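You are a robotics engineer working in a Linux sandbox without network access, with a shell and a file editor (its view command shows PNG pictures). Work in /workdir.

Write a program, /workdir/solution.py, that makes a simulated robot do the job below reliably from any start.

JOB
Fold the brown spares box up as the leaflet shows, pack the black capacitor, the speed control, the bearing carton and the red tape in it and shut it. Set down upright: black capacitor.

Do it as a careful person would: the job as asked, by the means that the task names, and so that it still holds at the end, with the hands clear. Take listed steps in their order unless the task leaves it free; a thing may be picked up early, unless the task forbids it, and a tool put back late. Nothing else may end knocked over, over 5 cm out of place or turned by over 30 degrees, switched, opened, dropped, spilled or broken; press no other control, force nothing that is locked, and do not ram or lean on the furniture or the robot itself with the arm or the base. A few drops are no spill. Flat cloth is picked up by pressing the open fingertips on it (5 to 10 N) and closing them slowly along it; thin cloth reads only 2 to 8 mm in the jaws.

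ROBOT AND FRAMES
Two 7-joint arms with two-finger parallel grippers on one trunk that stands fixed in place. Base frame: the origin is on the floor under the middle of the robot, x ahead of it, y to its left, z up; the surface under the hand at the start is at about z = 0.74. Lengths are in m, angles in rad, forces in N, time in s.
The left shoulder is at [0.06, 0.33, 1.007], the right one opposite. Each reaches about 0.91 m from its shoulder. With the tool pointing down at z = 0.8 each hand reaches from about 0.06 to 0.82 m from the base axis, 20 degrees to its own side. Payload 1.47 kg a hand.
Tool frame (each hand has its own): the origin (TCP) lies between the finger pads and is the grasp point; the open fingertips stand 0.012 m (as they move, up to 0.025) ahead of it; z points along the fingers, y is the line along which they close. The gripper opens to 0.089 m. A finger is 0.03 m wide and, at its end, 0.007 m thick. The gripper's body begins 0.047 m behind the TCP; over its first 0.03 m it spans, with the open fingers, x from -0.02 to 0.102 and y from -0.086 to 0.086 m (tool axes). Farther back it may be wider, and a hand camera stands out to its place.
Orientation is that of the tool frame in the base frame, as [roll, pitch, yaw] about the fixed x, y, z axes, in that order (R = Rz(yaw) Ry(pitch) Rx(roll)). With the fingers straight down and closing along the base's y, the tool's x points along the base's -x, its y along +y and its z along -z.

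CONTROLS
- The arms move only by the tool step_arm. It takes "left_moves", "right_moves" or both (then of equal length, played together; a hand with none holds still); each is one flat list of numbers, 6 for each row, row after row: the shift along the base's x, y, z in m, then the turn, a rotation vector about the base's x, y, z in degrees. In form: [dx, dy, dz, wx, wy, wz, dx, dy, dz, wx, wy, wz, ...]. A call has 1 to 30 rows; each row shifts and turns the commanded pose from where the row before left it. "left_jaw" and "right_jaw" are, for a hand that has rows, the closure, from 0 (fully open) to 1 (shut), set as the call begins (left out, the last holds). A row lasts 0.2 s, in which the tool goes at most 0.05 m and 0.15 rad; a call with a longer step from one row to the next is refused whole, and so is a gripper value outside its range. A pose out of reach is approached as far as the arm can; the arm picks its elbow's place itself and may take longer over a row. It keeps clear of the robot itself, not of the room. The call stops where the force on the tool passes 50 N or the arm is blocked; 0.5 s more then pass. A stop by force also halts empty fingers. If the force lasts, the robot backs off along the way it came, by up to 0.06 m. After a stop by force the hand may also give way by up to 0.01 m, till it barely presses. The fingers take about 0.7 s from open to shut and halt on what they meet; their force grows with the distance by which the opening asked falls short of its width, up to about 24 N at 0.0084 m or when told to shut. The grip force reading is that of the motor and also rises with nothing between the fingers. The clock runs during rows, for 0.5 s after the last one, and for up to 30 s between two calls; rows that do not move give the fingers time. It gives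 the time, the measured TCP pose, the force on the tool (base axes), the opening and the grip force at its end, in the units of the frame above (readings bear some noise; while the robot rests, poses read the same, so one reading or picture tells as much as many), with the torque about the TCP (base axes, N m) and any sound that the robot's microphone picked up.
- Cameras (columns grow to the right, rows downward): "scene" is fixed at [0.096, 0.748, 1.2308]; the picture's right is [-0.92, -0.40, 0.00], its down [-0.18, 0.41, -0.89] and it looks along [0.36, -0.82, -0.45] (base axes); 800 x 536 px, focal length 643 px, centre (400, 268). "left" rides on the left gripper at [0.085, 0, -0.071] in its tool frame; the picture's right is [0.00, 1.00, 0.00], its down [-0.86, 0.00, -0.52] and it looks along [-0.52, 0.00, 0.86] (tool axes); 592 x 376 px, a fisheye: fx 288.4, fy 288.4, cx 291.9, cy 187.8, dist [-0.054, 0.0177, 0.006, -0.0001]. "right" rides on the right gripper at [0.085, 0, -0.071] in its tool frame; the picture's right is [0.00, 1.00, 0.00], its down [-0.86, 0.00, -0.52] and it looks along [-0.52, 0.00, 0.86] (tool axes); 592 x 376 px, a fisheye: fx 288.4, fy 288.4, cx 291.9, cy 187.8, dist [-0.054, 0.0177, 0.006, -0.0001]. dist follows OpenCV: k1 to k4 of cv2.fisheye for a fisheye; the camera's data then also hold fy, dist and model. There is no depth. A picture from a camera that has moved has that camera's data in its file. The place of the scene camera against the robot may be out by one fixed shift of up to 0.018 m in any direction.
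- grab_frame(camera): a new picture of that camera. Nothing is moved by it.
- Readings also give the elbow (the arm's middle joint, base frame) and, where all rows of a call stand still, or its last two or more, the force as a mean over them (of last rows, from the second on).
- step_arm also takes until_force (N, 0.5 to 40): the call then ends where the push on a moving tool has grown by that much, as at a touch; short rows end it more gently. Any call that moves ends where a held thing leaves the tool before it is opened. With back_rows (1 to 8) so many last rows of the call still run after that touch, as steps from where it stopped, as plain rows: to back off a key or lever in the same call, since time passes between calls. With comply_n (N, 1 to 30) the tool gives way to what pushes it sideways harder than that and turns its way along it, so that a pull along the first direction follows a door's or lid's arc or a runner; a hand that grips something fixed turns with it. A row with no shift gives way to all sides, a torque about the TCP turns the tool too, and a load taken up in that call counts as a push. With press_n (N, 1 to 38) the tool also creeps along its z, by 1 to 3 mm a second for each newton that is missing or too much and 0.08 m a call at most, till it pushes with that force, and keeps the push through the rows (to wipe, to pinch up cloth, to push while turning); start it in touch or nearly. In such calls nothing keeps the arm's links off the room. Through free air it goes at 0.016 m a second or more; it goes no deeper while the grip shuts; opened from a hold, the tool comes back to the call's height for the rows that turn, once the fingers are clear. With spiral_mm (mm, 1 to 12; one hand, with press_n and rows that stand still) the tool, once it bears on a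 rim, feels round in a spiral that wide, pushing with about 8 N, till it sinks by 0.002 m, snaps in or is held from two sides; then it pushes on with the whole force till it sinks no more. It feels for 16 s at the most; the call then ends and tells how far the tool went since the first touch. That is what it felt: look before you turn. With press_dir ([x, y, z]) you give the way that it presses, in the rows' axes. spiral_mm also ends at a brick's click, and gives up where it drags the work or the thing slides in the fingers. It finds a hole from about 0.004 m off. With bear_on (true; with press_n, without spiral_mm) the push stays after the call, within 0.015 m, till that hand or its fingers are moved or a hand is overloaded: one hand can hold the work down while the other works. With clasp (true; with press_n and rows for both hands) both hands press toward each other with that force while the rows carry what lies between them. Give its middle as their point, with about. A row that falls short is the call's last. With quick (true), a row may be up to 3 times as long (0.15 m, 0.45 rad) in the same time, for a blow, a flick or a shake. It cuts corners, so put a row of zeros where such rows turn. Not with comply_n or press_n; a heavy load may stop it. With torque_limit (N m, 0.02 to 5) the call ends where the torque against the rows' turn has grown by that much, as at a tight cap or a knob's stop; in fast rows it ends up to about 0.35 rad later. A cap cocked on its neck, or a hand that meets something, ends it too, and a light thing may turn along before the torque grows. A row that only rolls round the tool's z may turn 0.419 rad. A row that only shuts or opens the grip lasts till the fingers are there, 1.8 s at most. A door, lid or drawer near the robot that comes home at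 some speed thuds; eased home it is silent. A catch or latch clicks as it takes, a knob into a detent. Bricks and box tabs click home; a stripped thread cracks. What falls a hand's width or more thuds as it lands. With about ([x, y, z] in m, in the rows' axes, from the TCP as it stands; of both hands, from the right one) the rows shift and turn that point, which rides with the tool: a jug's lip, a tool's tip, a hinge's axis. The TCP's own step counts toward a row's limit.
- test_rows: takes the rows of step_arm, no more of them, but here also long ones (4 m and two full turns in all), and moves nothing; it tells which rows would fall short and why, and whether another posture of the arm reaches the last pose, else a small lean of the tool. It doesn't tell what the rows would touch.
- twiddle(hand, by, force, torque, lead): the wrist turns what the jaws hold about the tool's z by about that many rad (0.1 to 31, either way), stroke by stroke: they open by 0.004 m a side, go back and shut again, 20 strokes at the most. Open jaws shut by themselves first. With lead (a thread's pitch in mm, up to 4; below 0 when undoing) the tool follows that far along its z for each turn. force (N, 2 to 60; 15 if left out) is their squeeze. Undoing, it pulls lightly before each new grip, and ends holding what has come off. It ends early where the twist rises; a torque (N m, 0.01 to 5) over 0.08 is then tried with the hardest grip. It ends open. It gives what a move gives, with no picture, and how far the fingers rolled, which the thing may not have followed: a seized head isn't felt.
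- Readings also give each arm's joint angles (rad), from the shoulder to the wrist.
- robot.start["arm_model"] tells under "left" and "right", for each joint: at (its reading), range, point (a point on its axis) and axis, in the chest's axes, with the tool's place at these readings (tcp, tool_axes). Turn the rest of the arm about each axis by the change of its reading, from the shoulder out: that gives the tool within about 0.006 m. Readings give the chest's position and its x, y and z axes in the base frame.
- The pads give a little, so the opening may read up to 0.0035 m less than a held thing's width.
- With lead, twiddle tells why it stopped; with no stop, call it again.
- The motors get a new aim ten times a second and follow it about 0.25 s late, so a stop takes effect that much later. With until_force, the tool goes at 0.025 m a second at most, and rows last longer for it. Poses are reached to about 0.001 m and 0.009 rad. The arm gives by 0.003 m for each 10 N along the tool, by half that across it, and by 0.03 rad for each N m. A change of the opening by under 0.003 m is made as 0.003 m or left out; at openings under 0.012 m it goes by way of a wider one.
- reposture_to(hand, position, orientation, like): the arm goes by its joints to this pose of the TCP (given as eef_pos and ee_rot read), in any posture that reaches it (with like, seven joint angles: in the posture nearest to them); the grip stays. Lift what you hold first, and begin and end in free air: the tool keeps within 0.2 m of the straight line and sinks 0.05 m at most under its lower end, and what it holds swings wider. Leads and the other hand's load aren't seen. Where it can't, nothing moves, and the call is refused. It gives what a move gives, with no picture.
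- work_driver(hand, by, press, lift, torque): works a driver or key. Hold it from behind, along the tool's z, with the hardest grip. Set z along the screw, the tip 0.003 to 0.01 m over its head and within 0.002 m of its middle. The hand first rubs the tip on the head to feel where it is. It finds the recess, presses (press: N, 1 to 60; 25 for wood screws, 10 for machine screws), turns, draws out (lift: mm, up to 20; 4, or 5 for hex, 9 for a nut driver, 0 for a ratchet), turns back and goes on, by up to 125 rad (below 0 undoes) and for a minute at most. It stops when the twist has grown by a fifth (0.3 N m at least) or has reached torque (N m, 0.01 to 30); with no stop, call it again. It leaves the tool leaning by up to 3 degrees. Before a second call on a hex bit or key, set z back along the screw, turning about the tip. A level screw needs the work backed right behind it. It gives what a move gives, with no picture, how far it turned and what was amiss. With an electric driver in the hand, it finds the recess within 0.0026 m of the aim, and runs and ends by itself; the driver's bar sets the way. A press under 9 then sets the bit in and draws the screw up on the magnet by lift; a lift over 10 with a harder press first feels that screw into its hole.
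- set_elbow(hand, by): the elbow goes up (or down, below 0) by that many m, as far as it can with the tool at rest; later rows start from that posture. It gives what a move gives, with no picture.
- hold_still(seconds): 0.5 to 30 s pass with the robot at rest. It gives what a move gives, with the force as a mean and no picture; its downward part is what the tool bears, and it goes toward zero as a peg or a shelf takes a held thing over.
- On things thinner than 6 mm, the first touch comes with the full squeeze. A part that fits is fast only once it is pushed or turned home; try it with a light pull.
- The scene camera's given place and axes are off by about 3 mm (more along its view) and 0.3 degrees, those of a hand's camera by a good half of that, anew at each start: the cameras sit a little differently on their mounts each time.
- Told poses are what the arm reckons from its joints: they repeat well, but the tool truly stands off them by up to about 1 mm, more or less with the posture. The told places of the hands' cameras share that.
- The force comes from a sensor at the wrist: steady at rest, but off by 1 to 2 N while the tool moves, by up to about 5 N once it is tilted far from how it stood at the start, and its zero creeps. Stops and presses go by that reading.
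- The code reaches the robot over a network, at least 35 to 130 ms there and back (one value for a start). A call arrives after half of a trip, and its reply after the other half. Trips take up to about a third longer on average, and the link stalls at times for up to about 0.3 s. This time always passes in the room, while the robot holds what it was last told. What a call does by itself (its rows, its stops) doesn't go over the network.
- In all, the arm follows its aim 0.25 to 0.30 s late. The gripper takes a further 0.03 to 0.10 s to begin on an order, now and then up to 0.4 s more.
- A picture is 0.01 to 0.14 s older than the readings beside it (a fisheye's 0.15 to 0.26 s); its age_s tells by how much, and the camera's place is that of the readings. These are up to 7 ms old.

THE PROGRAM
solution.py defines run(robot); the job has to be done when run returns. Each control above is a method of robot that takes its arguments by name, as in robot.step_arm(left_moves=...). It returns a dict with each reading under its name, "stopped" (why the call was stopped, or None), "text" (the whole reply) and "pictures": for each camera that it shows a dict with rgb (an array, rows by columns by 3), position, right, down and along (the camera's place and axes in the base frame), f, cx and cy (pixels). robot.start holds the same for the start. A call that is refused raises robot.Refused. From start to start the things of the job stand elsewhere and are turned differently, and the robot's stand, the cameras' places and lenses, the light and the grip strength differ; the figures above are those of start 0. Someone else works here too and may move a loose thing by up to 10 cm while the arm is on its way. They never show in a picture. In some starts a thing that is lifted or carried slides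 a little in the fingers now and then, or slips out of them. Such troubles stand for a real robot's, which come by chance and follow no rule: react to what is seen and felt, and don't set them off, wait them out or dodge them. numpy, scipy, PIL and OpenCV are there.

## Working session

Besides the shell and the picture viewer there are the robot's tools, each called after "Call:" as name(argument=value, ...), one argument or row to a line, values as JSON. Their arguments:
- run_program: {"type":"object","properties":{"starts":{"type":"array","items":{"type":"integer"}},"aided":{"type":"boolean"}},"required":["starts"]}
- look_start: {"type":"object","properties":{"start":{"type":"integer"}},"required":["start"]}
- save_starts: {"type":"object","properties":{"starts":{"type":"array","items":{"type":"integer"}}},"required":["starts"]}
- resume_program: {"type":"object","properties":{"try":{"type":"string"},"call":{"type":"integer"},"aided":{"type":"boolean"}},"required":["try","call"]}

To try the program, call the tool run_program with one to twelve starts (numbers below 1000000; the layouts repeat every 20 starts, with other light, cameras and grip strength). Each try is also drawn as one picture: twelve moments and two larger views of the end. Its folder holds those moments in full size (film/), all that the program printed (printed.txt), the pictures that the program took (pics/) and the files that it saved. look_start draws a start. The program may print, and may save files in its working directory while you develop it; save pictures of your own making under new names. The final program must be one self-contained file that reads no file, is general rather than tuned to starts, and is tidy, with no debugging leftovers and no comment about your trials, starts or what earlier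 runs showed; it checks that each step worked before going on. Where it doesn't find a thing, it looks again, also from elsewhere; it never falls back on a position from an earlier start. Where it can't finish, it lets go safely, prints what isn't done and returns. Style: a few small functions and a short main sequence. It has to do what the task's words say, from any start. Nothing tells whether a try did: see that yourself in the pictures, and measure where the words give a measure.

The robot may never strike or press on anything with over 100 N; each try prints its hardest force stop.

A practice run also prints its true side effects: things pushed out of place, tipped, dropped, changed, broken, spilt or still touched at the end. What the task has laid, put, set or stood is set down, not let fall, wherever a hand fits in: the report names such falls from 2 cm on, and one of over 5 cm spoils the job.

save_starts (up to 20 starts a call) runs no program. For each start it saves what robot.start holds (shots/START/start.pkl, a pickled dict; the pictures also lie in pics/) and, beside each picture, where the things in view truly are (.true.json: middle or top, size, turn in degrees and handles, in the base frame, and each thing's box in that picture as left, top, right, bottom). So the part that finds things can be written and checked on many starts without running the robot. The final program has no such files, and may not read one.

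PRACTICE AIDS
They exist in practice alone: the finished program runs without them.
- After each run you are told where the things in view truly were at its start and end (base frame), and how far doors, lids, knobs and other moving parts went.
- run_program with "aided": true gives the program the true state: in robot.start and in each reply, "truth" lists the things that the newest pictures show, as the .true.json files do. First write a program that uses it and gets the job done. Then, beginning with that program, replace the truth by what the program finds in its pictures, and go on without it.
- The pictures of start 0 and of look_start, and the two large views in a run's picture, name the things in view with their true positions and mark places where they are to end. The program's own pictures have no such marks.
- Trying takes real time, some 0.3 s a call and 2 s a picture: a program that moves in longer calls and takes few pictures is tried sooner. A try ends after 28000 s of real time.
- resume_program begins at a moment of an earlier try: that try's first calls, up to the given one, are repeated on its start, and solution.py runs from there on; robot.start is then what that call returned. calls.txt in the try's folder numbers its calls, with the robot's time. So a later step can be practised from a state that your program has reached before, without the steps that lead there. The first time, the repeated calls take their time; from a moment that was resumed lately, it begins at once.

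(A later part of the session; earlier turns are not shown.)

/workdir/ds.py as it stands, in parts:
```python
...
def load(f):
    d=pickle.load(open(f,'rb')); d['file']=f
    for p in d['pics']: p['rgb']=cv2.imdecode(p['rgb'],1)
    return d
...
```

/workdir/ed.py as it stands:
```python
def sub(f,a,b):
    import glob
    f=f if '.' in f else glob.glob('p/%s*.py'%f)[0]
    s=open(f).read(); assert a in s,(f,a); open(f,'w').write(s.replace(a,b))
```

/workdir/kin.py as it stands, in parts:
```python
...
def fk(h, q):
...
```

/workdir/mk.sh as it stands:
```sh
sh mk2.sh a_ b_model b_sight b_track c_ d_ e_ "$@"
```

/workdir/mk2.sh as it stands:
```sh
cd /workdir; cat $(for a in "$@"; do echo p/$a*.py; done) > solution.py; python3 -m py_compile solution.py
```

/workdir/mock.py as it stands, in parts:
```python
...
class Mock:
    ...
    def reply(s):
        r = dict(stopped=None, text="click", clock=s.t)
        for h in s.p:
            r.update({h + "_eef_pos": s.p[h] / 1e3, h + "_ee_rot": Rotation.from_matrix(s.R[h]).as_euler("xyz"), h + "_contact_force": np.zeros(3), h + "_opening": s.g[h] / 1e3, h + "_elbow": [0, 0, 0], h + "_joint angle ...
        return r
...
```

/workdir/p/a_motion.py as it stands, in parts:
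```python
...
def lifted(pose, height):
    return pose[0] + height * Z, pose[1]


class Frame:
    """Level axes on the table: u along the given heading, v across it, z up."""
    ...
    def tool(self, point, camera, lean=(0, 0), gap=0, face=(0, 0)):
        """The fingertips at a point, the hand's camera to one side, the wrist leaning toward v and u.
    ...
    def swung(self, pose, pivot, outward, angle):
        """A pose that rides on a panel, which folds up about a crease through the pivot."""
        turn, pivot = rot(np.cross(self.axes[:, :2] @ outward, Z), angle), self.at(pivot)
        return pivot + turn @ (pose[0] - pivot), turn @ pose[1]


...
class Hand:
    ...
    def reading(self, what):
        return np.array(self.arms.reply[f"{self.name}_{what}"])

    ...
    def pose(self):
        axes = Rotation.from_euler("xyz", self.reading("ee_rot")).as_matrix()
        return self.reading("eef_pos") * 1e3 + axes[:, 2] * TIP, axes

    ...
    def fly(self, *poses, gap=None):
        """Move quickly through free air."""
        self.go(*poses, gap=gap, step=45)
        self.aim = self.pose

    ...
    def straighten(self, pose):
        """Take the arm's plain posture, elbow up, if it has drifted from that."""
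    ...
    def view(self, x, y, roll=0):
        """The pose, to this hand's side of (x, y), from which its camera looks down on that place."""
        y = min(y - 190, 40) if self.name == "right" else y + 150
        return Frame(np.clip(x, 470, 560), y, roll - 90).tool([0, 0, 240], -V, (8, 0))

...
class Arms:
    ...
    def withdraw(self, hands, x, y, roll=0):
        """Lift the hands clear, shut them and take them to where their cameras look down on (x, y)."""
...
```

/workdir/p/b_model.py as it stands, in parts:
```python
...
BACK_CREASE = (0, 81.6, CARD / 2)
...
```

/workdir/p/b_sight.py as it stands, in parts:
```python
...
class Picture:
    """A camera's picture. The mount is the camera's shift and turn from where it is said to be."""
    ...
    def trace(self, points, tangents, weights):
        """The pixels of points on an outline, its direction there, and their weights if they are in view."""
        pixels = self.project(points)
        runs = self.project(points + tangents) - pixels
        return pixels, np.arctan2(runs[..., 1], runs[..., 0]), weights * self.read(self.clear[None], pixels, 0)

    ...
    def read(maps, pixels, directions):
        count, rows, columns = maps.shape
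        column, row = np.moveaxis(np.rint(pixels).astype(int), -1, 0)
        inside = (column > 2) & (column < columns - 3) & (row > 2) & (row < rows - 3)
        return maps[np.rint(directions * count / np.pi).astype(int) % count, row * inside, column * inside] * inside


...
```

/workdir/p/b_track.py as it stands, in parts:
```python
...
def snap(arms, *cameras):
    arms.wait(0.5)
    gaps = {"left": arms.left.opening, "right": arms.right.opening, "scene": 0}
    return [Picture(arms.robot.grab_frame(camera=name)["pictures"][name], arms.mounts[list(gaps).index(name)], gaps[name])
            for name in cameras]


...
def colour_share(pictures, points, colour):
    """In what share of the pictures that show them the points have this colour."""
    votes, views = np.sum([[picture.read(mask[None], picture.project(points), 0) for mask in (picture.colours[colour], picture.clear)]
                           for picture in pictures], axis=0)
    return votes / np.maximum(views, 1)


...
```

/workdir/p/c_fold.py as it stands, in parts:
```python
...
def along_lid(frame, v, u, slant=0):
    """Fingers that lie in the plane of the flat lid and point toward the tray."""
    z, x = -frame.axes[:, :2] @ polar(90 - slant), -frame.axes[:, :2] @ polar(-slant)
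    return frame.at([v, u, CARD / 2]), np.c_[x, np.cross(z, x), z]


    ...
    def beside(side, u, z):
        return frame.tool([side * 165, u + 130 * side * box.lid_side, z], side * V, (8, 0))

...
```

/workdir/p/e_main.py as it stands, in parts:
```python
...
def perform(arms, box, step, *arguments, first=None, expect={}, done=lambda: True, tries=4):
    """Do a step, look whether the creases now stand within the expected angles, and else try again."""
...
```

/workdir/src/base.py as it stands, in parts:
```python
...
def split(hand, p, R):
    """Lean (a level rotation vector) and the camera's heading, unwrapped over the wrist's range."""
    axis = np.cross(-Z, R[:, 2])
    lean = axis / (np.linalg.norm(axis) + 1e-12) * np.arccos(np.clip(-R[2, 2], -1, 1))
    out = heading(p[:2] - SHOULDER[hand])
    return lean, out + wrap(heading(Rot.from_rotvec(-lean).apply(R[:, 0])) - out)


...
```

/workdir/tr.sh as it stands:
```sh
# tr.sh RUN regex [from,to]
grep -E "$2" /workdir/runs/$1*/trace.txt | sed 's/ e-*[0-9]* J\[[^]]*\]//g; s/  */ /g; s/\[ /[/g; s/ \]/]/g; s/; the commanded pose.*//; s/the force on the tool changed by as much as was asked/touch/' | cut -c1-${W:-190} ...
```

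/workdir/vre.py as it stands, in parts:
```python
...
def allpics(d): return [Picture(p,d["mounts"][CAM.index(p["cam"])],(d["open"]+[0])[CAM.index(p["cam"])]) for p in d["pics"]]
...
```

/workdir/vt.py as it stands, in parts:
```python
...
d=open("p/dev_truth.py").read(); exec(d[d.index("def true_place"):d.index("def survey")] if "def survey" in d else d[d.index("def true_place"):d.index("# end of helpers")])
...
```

```bash
cd /workdir; grep -E "fold_wing" runs/057_start30/trace.txt | grep " r \[" | sed 's/  */ /g' | cut -c1-260; grep -B3 -A3 "blocked" runs/057_start30/trace.txt | sed 's/  */ /g'| cut -c1-200 | tail -3; echo; W=170 sh tr.sh 057_start22 "fold_near|crease_far" 1,28; head -8 runs/057_start22/looks.txt; echo; grep -E "flap|se_back" runs/057_*/looks.txt
```

```text
539 fold_wing:1071 r [323.8 38.2 86.9] F[0.5 0.1 0.3] g60.4 e-294 J[ 0.4 0. 0.2 2.7 2.1 0.8 -1.2] 
540 fold_wing:1072 r [366.8 36.7 85.3] F[0.7 0.2 0.2] g60.4 e-289 J[ 0.4 0.1 0.2 2.6 2. 0.8 -1.1] 
542 fold_wing:1073 r [366.4 37.2 85.6] F[0.5 0.3 0.4] g2.7 e-289 J[ 0.4 0.1 0.2 2.6 2. 0.8 -1.1] 
545 fold_wing:1074 r [384.4 49.1 105.1] F[-0.6 -0.7 0.6] g3.2 e-289 J[0.4 0.1 0.2 2.5 1.7 0.7 0.5] RW76
548 fold_wing:1075 r [357.3 81.3 195.4] F[ 0.3 -0.1 0.1] g59.6 e-316 J[ 0.5 -0.2 0.3 2.5 1.7 0.6 -0.3] RW36
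567 fold_wing:1071 r [641.1 46.8 85.9] F[ 0.4 0.4 -0.1] g60.0 e-350 J[-0.2 0.9 0.7 1.6 0.7 0.7 -0.4] 
568 fold_wing:1072 r [598.6 44.2 86.4] F[ 0.3 -0.1 0.1] g60.0 e-363 J[-0.3 0.8 0.8 1.8 0.8 0.6 -0.5] 
570 fold_wing:1073 r [598.6 44.7 85.7] F[0.6 0.2 0.3] g2.7 e-364 J[-0.3 0.8 0.8 1.8 0.8 0.6 -0.5] LW0
573 fold_wing:1074 r [585.9 59.5 108.9] F[ 1.3 -0.9 0.2] g3.2 e-375 J[-0.4 0.8 0.9 1.8 0.7 0.5 -1.4] the right forearm leant on something, up to 58 N stopped in row 12 (right hand): the arm was blocked (forearm on something outside); the commanded pose is now 
578 let_go:266 l [475.2 345. 25. ] F[-0.7 -0.9 -0.1] g34.4 e333 J[-0. 0.1 0. 2.4 0. 0.5 -0. ] IW95
580 let_go:267 l [474.7 345.2 84.6] F[-0.4 -0.5 -0.3] g34.4 e332 J[-0. 0. 0. 2.4 0. 0.7 -0. ] 
581 look_at_box:1360 l [474.8 345.2 130.5] F[-0.6 -0.5 0.4] g34.4 e330 J[-0. -0.1 0. 2.4 0. 0.9 -0. ] r [580.2 48. 130.3] F[ 0.6 -0.2 0.1] g28.1 e-371 J[-0.4 0.7 0.9 1.9 0.8 0.6 -1.4] 

93 crease_far_side:887 l [653.2 100.3 86.3] F[0.5 0.5 0.4] g0.0 
95 crease_far_side:887 l [653. 97.8 12.] F[0.3 0.6 1.] g0.0 
97 crease_far_side:887 l [651.7 99.9 3.4] F[2.2 -1. 10.4] g0.0 
98 crease_far_side:887 l [651.7 100. 2.9] F[-0.9 0.7 20.] g0.0 
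101 crease_far_side:888 r [377.4 144.1 85.3] F[-0.5 -0.4 0.2] g0.0 (l F[-1 0 20]) 
103 crease_far_side:888 r [378.8 145. 15.4] F[-0.4 0.1 0.3] g0.0 (l F[-1 1 20]) 
105 crease_far_side:888 r [377.9 145. -18.4] F[-0.2 0.1 0.] g0.0 (l F[-1 0 20]) 
110 crease_far_side:890 r [474.8 126.4 156.] F[-2.2 0.7 -0.5] g0.0 (l F[6 -1 19]) BW14 LS45 RS6 box571,131,76,168,48
120 crease_far_side:892 r [377.7 145.7 -18.7] F[-0.5 0.1 0.4] g0.0 (l F[3 0 19]) BW1 LS7 RS1 box540,138,14,168,7
121 crease_far_side:893 r [372.2 146.4 37.4] F[-0.1 0.1 0.] g0.0 (l F[3 0 19]) 
132 fold_near_side:899 l [562.3 125.6 84.7] F[0.7 1. 0.8] g0.0 
133 fold_near_side:899 l [563.3 126. 13.6] F[0.5 1.1 1.1] g0.0 
135 fold_near_side:899 l [562.5 127.3 2.6] F[1.5 -0.4 17.8] g0.0 
136 fold_near_side:899 l [562.4 127.4 2.4] F[0.1 0. 26.6] g0.0 
139 fold_near_side:900 r [370.8 134.8 85.7] F[-0.2 -0.5 0.2] g0.0 (l F[0 -1 26]) 
141 fold_near_side:900 r [370.2 136.6 15.4] F[-0.3 -0.2 0.3] g0.0 (l F[0 0 27]) 
143 fold_near_side:900 r [369.8 135. -19.3] F[-0.5 -0.3 -0.1] g0.0 (l F[0 0 27]) 
145 fold_near_side:902 r [379.4 133.5 -13.8] F[-0.7 -0.3 -0.6] g0.0 (l F[1 1 4]) stopped in row 7 (left hand): the force on the tool passed its limit at 50 N (the reading
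170 fold_near_side:899 l [567.3 126.1 85.2] F[0.3 1.4 1.] g0.0 
172 fold_near_side:899 l [565.5 127.5 12.4] F[0.3 1.1 0.8] g0.0 
174 fold_near_side:899 l [567.2 128.6 2.] F[2.7 1.2 15.8] g1.1 
175 fold_near_side:899 l [567.3 129. 1.3] F[-0.7 1.9 24.8] g2.2 
178 fold_near_side:900 r [375.1 135.7 85.3] F[-0.6 0.4 0.] g0.0 (l F[0 2 26]) 
180 fold_near_side:900 r [374.5 136. 15.8] F[-0.7 -0.1 0.1] g0.0 (l F[0 2 26]) 
183 fold_near_side:900 r [374.6 136.3 -18.2] F[-0.1 0.1 0.] g0.0 (l F[0 1 25]) 
188 fold_near_side:902 r [455.1 124.6 19.] F[-7.1 -3.9 8.4] g0.0 (l F[5 1 22]) RBE-4 RFE-4 RS137 box537,133,1,171,0
200 fold_near_side:904 r [404.9 131.6 52.3] F[-0.3 -0.4 -0.6] g0.0 (l F[4 1 23]) RBE-0 RFE-0 RS82
edge 435.0 M [-0.  -0.9  1.1] [1.  0.6 3.7] [-0.6  9.4  6.6]
46 _at_box 597,138,-117 e-0,1,0.2 s999
68 to_edge 559,140,-107 e-0,1,0.2 s999
88 to_edge 536,137,-101 e-0,1,0.2 s999
127 ar_side 528,134,-99 e-0,1,0.1 s999 fa16/16
163 ar_side 532,134,-99 e-0,1,0.1 s99999 ne0/1 BAD
207 ar_side 532,135,-98 e-0,1,-0.0 s999 ne81/82
225 k_place 536,176,-90 e-0,1,-0.1 s999

runs/057_start22/looks.txt:548 se_back 520,170,-88 e-0,1,-0.1 s878 ba31/31
runs/057_start22/looks.txt:644 ld_flap 520,171,-88 e-0,1,-0.1 s887 ba3/4 fl100/99
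runs/057_start22/looks.txt:678 se_back 520,173,-87 e-0,1,-0.0 s878 ba8/9
runs/057_start27/looks.txt:490 se_back 492,153,104 e-0,-1,0.3 s867 ba30/32
runs/057_start27/looks.txt:580 ld_flap 492,152,104 e-0,-0,0.1 s876 ba3/4 fl103/99
runs/057_start27/looks.txt:624 se_back 492,151,105 e-1,-1,0.2 s87686 ba6/9 BAD
runs/057_start27/looks.txt:674 se_back 493,151,104 e-1,-1,0.2 s87686 ba7/9 BAD
runs/057_start27/looks.txt:709 se_back 493,153,104 e-1,1,0.1 s866 ba7/10
runs/057_start30/looks.txt:527 se_back 477,264,-89 e1,1,-0.1 s779 ba31/31
runs/057_start30/looks.txt:620 ld_flap 470,274,-91 e1,1,-0.1 s879 ba3/4 fl97/99
runs/057_start30/looks.txt:652 se_back 470,276,-91 e1,1,-0.0 s889 ba9/10
runs/057_start78/looks.txt:557 se_back 476,201,-90 e1,1,-0.1 s878 ba33/32
runs/057_start78/looks.txt:649 ld_flap 476,205,-90 e2,0,-0.1 s888 ba4/1 fl99/99
runs/057_start78/looks.txt:684 se_back 476,207,-90 e1,1,-0.0 s878 ba10/10
```

```bash
cd /workdir && ls runs/057_start30/film; python3 -c "
import kin,numpy as np
np.set_printoptions(suppress=True,precision=3)
print(kin.fk('right',np.array([-0.4,0.8,0.9,1.8,0.7,0.5,-1.4]))[3])
"; grep -A12 "blocked" runs/057_start30/trace.txt | sed 's/  */ /g'| cut -c1-420 | head -2; grep -n " 57[0-9]\." runs/057_start30/calls.txt
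```

```text
00_0s.png
01_47s.png
02_112s.png
03_174s.png
04_261s.png
05_437s.png
06_518s.png
07_620s.png
08_701s.png
09_808s.png
10_982s.png
11_1025s.png
[[ 0.06  -0.33   1.007]
 [ 0.06  -0.33   1.007]
 [ 0.254 -0.412  1.211]
 [ 0.291 -0.383  1.188]
 [ 0.536 -0.188  1.03 ]
 [ 0.536 -0.188  1.03 ]
 [ 0.617 -0.127  0.959]]
573 fold_wing:1074 r [585.9 59.5 108.9] F[ 1.3 -0.9 0.2] g3.2 e-375 J[-0.4 0.8 0.9 1.8 0.7 0.5 -1.4] the right forearm leant on something, up to 58 N stopped in row 12 (right hand): the arm was blocked (forearm on something outside); the commanded pose is now the measured one LID-3 LW57 box476,267,2,-179,0
574 let_go:266 r [585.9 59.5 108.6] F[ 0.9 0.4 -0.1] g28.1 e-375 J[-0.4 0.8 0.9 1.8 0.7 0.5 -1.4] LID-0 LW31
297:297 573.3 s step_arm
298:298 574.5 s step_arm
299:299 576.8 s step_arm
300:300 578.0 s step_arm
```

View /workdir/runs/057_start30/film.png

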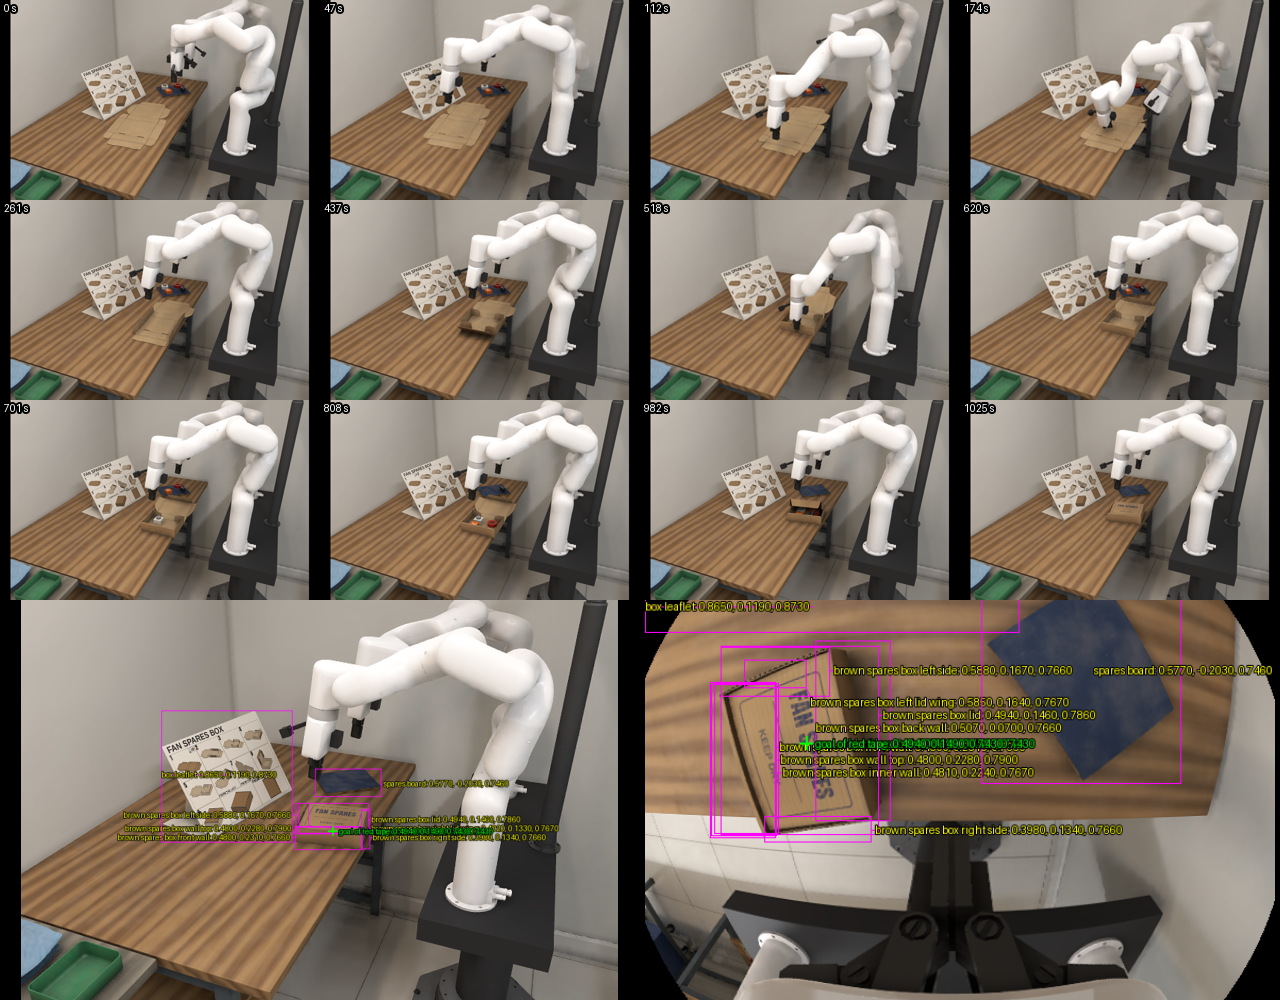

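```bash
cd /workdir && cat > elb.py <<'EOF'
import re,glob,sys,kin,numpy as np
for f in sorted(sum([glob.glob('runs/%s*/trace.txt'%a) for a in sys.argv[1:]],[])):
    best={}
    for l in open(f):
        m=re.search(r" r \[[^]]*\] F\[[^]]*\] g\S+ e(-?\d+) J\[([^]]*)\]",l)
        if m:
            q=np.array(m[2].split(),float); _,_,J,P=kin.fk('right',q)
            k=l.split()[1].split(":")[0]; v=(int(m[1]),round(J[4,3],1))
            best[k]=min(best.get(k,(0,0)),v)
    print(f[5:-10],*["%s %d(%.1f)"%(k[-9:],*v) for k,v in best.items() if v[0]<-325])
EOF
python3 elb.py 054 055 056 057; cat > /tmp/wall.py <<'EOF'
exec(open("vre.py").read().split("if __name__")[0])
for r in sorted(glob.glob("runs/05[4-7]*")):
    L=[ds.load(f) for f in sorted(glob.glob(r+"/look*.pkl"))]; P=[allpics(d)[0] for d in L if "look_for" in d["tag"]]
    if not P: continue
    grid=np.mgrid[480:700:5,-800:-380,740:741].T[0]
    s=colour_share(P,grid,"brown").mean(1); print(r,grid[np.argmax(s>.5),0,1])
EOF
python3 /tmp/wall.py
```

```text
054_start20 h_to_edge -337(1.0) ok_at_box -360(0.7) aise_back -335(0.9) fold_wing -361(0.7) pack -370(1.0) uck_wings -437(0.8)
055_start14 h_to_edge -365(1.0) ok_at_box -381(0.8) aise_back -346(0.9) fold_wing -381(0.8) pack -398(1.0) rease_lid -327(0.8) uck_wings -392(0.8)
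055_start35 h_to_edge -361(0.9) ok_at_box -361(0.9)
055_start38 h_to_edge -363(0.9) ok_at_box -363(0.9)
055_start4 h_to_edge -364(1.0) ok_at_box -363(1.0)
056_start37 h_to_edge -346(1.0) ok_at_box -354(0.8) fold_wing -354(0.8) pack -344(1.0) uck_wings -364(0.9)
056_start55 h_to_edge -362(0.9) ok_at_box -362(0.9) pack -426(1.0)
056_start58 h_to_edge -363(0.9) ok_at_box -363(0.9) ush_aside -345(1.0)
057_start22 h_to_edge -345(1.0) ok_at_box -345(1.0) aise_back -338(1.0) fold_wing -362(0.9) fold_flap -336(1.0) pack -356(1.0) uck_wings -350(0.9)
057_start27 h_to_edge -347(1.0) ok_at_box -347(1.0) pack -339(1.0)
057_start30 h_to_edge -344(1.0) ok_at_box -371(0.8) ush_aside -328(1.0) fold_wing -375(0.8) let_go -375(0.8) pack -335(1.0) uck_wings -366(0.9)
057_start78 h_to_edge -371(0.9) ok_at_box -372(0.9) ush_aside -356(1.0) aise_back -331(0.9) fold_wing -356(0.8) pack -339(1.0) uck_wings -361(0.9)
runs/054_start20 -575
runs/055_start14 -573
runs/055_start4 -529
runs/056_start37 -477
runs/056_start55 -575
runs/057_start22 -576
runs/057_start27 -477
runs/057_start30 -474
runs/057_start78 -526
```

```bash
cd /workdir && cat > /tmp/wall.py <<'EOF'
exec(open("vre.py").read().split("if __name__")[0])
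import pickle
for n in range(20):
    st=pickle.load(open("shots/%d/start.pkl"%n,"rb")); out=[]
    for c in ("scene","right"):
        P=[Picture(st["pictures"][c],np.zeros(6),88)]
        grid=np.mgrid[460:600:5,-800:-380,740:741].T[0]
        s=colour_share(P,grid,"brown").mean(1); out.append(grid[np.argmax(s>.3),0,1])
    print(n,*out,round(st["right_elbow"][1]*1e3),end=" | ")
EOF
python3 /tmp/wall.py; echo; ex() { grep -E "$2" runs/$1/trace.txt | grep -oP "^\d+ \S+|(?<= )r \[[^]]*\]| e-\d+ J\[[^]]*\]" | tr '\n' ' ' | sed 's/  */ /g; s/\] \([0-9]\)/]\n\1/g' | grep " r " | sed 's/^.* \([0-9]* [a-z_]*:[0-9]* r \)/\1/'; }; ex 057_start30 "tuck_wings|push_to" ; ex 056_start55 "pack" | head -12; ex 057_start30 "look_at" | tail -22 | cut -d' ' -f1,4- | awk 'NR%2==0'
```

```text
0 -606 -572 -464 | 1 -567 -528 -391 | 2 -571 -577 -333 | 3 -675 -630 -511 | 4 -552 -531 -344 | 5 -603 -579 -465 | 6 -600 -580 -196 | 7 -511 -476 -317 | 8 -580 -578 -454 | 9 -599 -527 -380 | 10 -550 -479 -371 | 11 -607 -580 -451 | 12 -548 -528 -407 | 13 -543 -526 -402 | 14 -613 -573 -448 | 15 -671 -577 -462 | 16 -554 -525 -413 | 17 -426 -477 -357 | 18 -592 -523 -416 | 19 -585 -575 -174 | 
50 push_to_edge:849 r [559.3 40.2 239.5] e-230 J[ 0.6 0.4 0.1 1.4 -0.1 1.2 0.7]
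52 push_to_edge:849 r [ 480.4 -230.4 239. ] e-344 J[ 0.4 -0.3 -0.1 2.2 -0.1 1. 0.3]
86 push_to_edge:849 r [560.1 39.8 239.7] e-254 J[ 0.4 0.4 0.3 1.5 -0.1 1.2 -0.4]
88 push_to_edge:849 r [ 478.9 -231.2 239.6] e-330 J[ 0.2 -0.3 0.1 2.2 -0. 1. 0.2]
957 tuck_wings:1128 r [ 395.7 -144.6 174.9] e-366 J[ 0.6 -0.4 -0.1 2.5 -0.1 0.8 -2.8]
962 tuck_wings:1129 r [376.4 -16.6 123.2] e-254 J[ 0.7 0.2 0.1 2. -0.2 1.1 -2.4]
965 tuck_wings:1130 r [421. 11.3 126.4] e-246 J[ 0.8 0.2 0.1 2. -0.4 1. -2.3]
970 tuck_wings:1136 r [388.9 141.7 60.7] e-186 J[ 0.8 0.5 0.2 1.8 -0.4 0.8 -2.1]
972 tuck_wings:1137 r [367.1 135.3 59.3] e-188 J[ 0.8 0.5 0.2 1.8 -0.3 0.9 -2.2]
974 tuck_wings:1138 r [363.2 -10. 79.6] e-287 J[ 0.6 0. 0.2 2.4 -0.2 0.6 -2.4] 
654 pack:1216 r [ 485.3 -232.5 190.2] e-330 J[ 0.6 -0.1 -0.3 2.1 -0. 1.1 0.2]
657 pack:1216 r [ 484.4 -344.1 189.9] e-345 J[ 0.5 -0.1 -0.5 2.2 -0.1 1.1 0. ]
662 pack:1222 r [ 413.6 -343.1 78.7] e-378 J[ 0.5 -0.3 -0.6 2.7 -0.3 0.5 -0.1]
665 pack:1222 r [ 413.7 -343. 55.9] e-369 J[ 0.5 -0.2 -0.6 2.8 -0.2 0.4 -0.1]
668 pack:1222 r [ 413.9 -343.5 14.1] e-340 J[ 0.6 -0. -0.7 2.8 0. 0.2 -0.3]
669 pack:1222 r [ 414.1 -343.6 14.2] e-341 J[ 0.6 -0. -0.7 2.8 0. 0.2 -0.3]
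675 pack:1222 r [497.9 191.4 28.9] e-133 J[ 0.9 0.9 -0.1 1.3 0.2 0.9 -1.1]
677 pack:1222 r [497.8 191.8 5.1] e-130 J[ 0.9 0.9 -0.1 1.3 0.2 0.9 -1.1]
678 pack:1222 r [497.7 191.8 5.1] e-130 J[ 0.9 0.9 -0.1 1.3 0.2 0.9 -1.1]
680 pack:1222 r [498.2 190.9 72.5] e-142 J[ 0.9 0.8 -0.1 1.3 0.2 1. -1.1]
705 pack:1216 r [ 471.8 -135.6 189.5] e-300 J[ 1. 0. -0.5 2. 0.1 1.2 0.4]
708 pack:1216 r [ 472.3 -246.5 190.3] e-338 J[ 0.8 -0.1 -0.6 2.1 -0. 1.2 0.2]
652 [469.6 40.3 240. ] e-260 J[ 0.7 0.2 0. 1.8 -0.1 1.1 0.8]
696 [509.8 242.4 129.6] e-154 J[ 0.7 0.8 0.2 1.1 0. 1. -0.7]
748 [427.5 246. 130.2] e-136 J[ 1. 0.7 -0. 1.3 0.1 1.1 -0.6]
752 [470.3 40.3 239.7] e-246 J[ 1.1 0.2 -0.4 1.7 -0. 1.1 0.8]
802 [512.2 300.7 131.3] e-123 J[ 0.9 0.9 -0.1 1. 0.5 0.9 -0.9]
860 [428.1 306.3 129. ] e-116 J[ 1.1 0.8 -0.1 1.2 0.3 0.9 -0.7]
866 [469.5 39.1 238.8] e-240 J[ 1.3 0.2 -0.6 1.8 0. 1.1 0.7]
925 [470.3 40.3 241.2] e-231 J[ 1.5 0.2 -0.8 1.8 0.1 1.1 0.7]
946 [494. -35. 239.1] e-285 J[ 0.7 0.1 -0.1 1.9 -0.1 1.1 0.7]
981 [493.6 -33.1 239.2] e-289 J[ 0.5 0.1 0.2 1.9 -0.1 1.1 0.7]
1024 [493.7 -38.3 240. ] e-291 J[ 0.5 0.1 0.1 1.9 -0.1 1.1 0.7] 
```

```bash
cd /workdir; cat > p/dev_t1.py <<'EOF'

np.set_printoptions(suppress=True, precision=2, linewidth=200)
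def run(robot):
    arms = Arms(robot); hand = arms.right
    for h in (arms.left, arms.right): h.straighten(h.view(500, 230))
    def show(t): print(t, "%.1f" % arms.reply["clock"], hand.reading("elbow") * 1e3, hand.reading("joint angles"), hand.pose[0].round(1))
    def up():
        show("fly")
        try:
            arms.reply = robot.set_elbow(hand="right", by=0.2); show("up "); print([l for l in arms.reply["text"].split("\n") if not l.startswith(("clock", "left", "right_", "chest"))])
        except robot.Refused as e: print(e)
    frame = Frame(477, 264, -90)
    point, axes = along_lid(frame, -158, 247)
    hand.fly(lifted(frame.swung((point, axes), BACK_CREASE, U, 31), 50)); up(); up()
    arms.withdraw([hand], 480, 230); show("view")
    hand.fly(Frame(485, -344, -90).tool([0, 0, 190], -V)); up()
    hand.fly(Frame(413, -343, 100).tool([0, 0, 110], U, (0, -8))); up()
    arms.withdraw([hand], 550, -40); up()
EOF
sh mk.sh dev_t1
```

```text
(no output)
```

Call:
run_program(
  starts=[20],
  aided=true,
)

```text
start 20: the program ran to its end; ended at 29 s after 16 calls; force stops 0; side effects: none; picture: runs/058_start20/film.png
truly, at the start (base frame, m): brown spares box middle [0.479, 0.177, 0.741], turned 152.0 degrees; black capacitor middle [0.409, -0.301, 0.768], turned -50.0 degrees; brown spares box inside top [0.478, 0.176, 0.743], turned 152.0 degrees; speed control middle [0.543, -0.308, 0.77], turned -61.0 degrees; bearing carton middle [0.494, -0.24, 0.764], turned -47.0 degrees; red tape middle [0.46, -0.368, 0.761], turned -55.0 degrees; brown spares box back wall middle [0.429, 0.084, 0.741], turned to -0.0 degrees (shut 90.0, open 0.0); brown spares box left back ear middle [0.536, 0.028, 0.741], turned to 0.0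 degrees (shut 90.0, open 0.0); brown spares box lid middle [0.382, -0.005, 0.741], turned to -0.0 degrees (shut 90.0, open 0.0); brown spares box left side middle [0.585, 0.121, 0.741], turned to 0.0 degrees (shut 90.0, open 0.0); brown spares box right back ear middle [0.323, 0.141, 0.741], turned to 0.0 degrees (shut 90.0, open 0.0); spares board middle [0.478, -0.303, 0.746], turned -55.0 degrees; brown spares box left lid wing middle [0.478, -0.059, 0.741], turned to 0.0 degrees (shut 90.0, open 0.0); brown spares box right side middle [0.372, 0.234, 0.741], turned to 0.0 degrees (shut 90.0, open 0.0); brown spares box right lid wing middle [0.283, 0.045, 0.741], turned to 0.0 degrees (shut 90.0, open 0.0); brown spares box front wall middle [0.529, 0.271, 0.741], turned to -0.0 degrees (shut 90.0, open 0.0)
truly, at the end (base frame, m): brown spares box middle [0.479, 0.177, 0.741], turned 152.0 degrees; black capacitor middle [0.409, -0.301, 0.768], turned -50.0 degrees; brown spares box inside top [0.478, 0.176, 0.743], turned 152.0 degrees; speed control middle [0.543, -0.308, 0.77], turned -61.0 degrees; bearing carton middle [0.494, -0.24, 0.764], turned -47.0 degrees; red tape middle [0.46, -0.368, 0.761], turned -55.0 degrees; brown spares box inner wall middle [0.554, 0.319, 0.741], turned to -0.0 degrees (shut 90.0, open 0.0); brown spares box right front ear middle [0.423, 0.329, 0.741], turned to -0.0 degrees (shut 90.0, open 0.0); spares board middle [0.478, -0.303, 0.746], turned -55.0 degrees; brown spares box wall top middle [0.542, 0.295, 0.741], turned to -0.0 degrees (shut 90.0, open 0.0); brown spares box front wall middle [0.529, 0.271, 0.741], turned to -0.0 degrees (shut 90.0, open 0.0); brown spares box left lid wing middle [0.478, -0.059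, 0.741], turned to 0.0 degrees (shut 90.0, open 0.0); brown spares box right side middle [0.372, 0.234, 0.741], turned to 0.0 degrees (shut 90.0, open 0.0); brown spares box left front ear middle [0.636, 0.215, 0.741], turned to -0.0 degrees (shut 90.0, open 0.0); brown spares box lid flap middle [0.337, -0.089, 0.741], turned to 0.0 degrees (shut 90.0, open 0.0); brown spares box left back ear middle [0.536, 0.028, 0.741], turned to 0.0 degrees (shut 90.0, open 0.0)
truly, parts that move: brown spares box back wall turns from 90 (shut) to 0 (open) degrees: -0 at the start, -0 to -0 on the way, -0 at the end; brown spares box left back ear turns from 90 (shut) to 0 (open) degrees: 0 at the start, 0 to 0 on the way, 0 at the end; brown spares box lid turns from 90 (shut) to 0 (open) degrees: -0 at the start, -0 to -0 on the way, -0 at the end; brown spares box left side turns from 90 (shut) to 0 (open) degrees: 0 at the start, 0 to 0 on the way, 0 at the end; brown spares box right back ear turns from 90 (shut) to 0 (open) degrees: 0 at the start, 0 to 0 on the way, 0 at the end; brown spares box left lid wing turns from 90 (shut) to 0 (open) degrees: 0 at the start, 0 to 0 on the way, 0 at the end; brown spares box right side turns from 90 (shut) to 0 (open) degrees: 0 at the start, 0 to 0 on the way, 0 at the end; brown spares box right lid wing turns from 90 (shut) to 0 (open) degrees: 0 at the start, 0 to 0 on the way, 0 at the end
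fly 10.1 [ 271.  -272.  1208.9] [ 0.25  0.65  0.07  1.62  1.26  0.99 -0.52] [633.8  42.2 877.3]
up  11.0 [ 272.1 -272.  1208.1] [ 0.25  0.65  0.07  1.62  1.26  0.99 -0.53] [634.7  40.2 875.8]
['right hand out of reach, approached as far as the arm can: row 1']
fly 11.0 [ 272.1 -272.  1208.1] [ 0.25  0.65  0.07  1.62  1.26  0.99 -0.53] [634.7  40.2 875.8]
up  11.9 [ 272.1 -272.  1208.1] [ 0.25  0.65  0.07  1.62  1.26  0.99 -0.53] [634.7  40.2 875.7]
['right hand out of reach, approached as far as the arm can: row 1']
view 16.5 [ 132.2 -253.1 1285. ] [ 0.89  0.19 -0.14  1.74 -0.07  1.11  0.78] [480.1  38.1 978.5]
fly 18.9 [  74.1 -355.1 1303. ] [ 0.57 -0.15 -0.58  2.22 -0.1   1.06  0.04] [ 485.3 -344.2  929.6]
up  19.8 [  75.  -354.9 1303. ] [ 0.57 -0.15 -0.58  2.21 -0.1   1.06  0.05] [ 485.6 -343.9  930.1]
['right hand out of reach, approached as far as the arm can: row 1']
fly 23.2 [  38.  -406.1 1294. ] [ 0.76 -0.35 -0.87  2.56 -0.17  0.85 -1.71] [ 413.  -342.9  850.2]
up  24.2 [  39.1 -389.  1298.1] [ 0.63 -0.3  -0.74  2.56 -0.09  0.84 -1.77] [ 413.3 -342.9  850.7]
['right hand out of reach, approached as far as the arm can: row 1']
fly 28.4 [ 101.9 -324.  1302. ] [ 0.53 -0.04 -0.32  2.01 -0.04  1.03  0.24] [ 550.1 -230.1  980.5]
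up  29.3 [ 101.9 -324.  1302. ] [ 0.53 -0.04 -0.32  2.   -0.04  1.03  0.24] [ 550.3 -229.7  980.7]
['right hand out of reach, approached as far as the arm can: row 1']
```

```bash
cd /workdir && python3 - <<'EOF'
from ed import sub
sub('a_','[[0, 2, 4, 6]].max() > 0.6','[[0, 2, 4, 6]].max() > 0.3')
sub('b_track','''        pictures = pictures[-1:] + snap(arms, "right")''','''        arms.right.straighten(arms.right.aim)
        pictures = pictures[-1:] + snap(arms, "right")''')
sub('c_','arms.withdraw([arms.right], 480, -40)','arms.withdraw([arms.right], 550, -40)')
sub('c_','''    def beside(side, u, z):
        return frame.tool([side * 165, u + 130 * side * box.lid_side, z], side * V, (8, 0))
''','''    def beside(side, z):
        return frame.tool([side * 165, 130 * side * box.lid_side, z], side * V, (8, 0))
''')
sub('c_','beside(side, start[0], 175)','beside(side, 200)')
sub('c_','beside(side, 0, 80)','beside(side, 80)')
sub('c_','V, (19, 14)), 25)','V, (19, 14)), 22)')
sub('c_','-V, (0, -27)), 25)','-V, (0, -27)), 22)')
sub('e_','''    if box.angles["back"] < 7:
        perform(arms, box, raise_back, 42, expect={"back": (7, 22)})''','''    if box.angles["back"] < 6.5:
        perform(arms, box, raise_back, 45, expect={"back": (6.5, 22)})''')
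EOF
sh mk.sh dev_truth; grep -h "pack" runs/057_start27/looks.txt runs/056_start55/looks.txt
```

```text
758 pack 493,154,104 e-1,2,0.1 s856 ba7/10
811 pack 493,154,104 e-1,2,0.1 s866 ba7/10
864 pack 493,154,104 e-1,2,0.1 s866 ba7/10
915 pack 493,153,104 e-2,1,0.0 s866 ba7/10
687 pack 465,146,104 e-0,-1,-0.0 s788 ba9/10
739 pack 465,146,104 e-0,-1,-0.0 s788 ba9/10
788 pack 465,146,104 e-0,-0,0.0 s789 ba9/10
837 pack 465,146,104 e-0,-1,-0.0 s789 ba9/10
```

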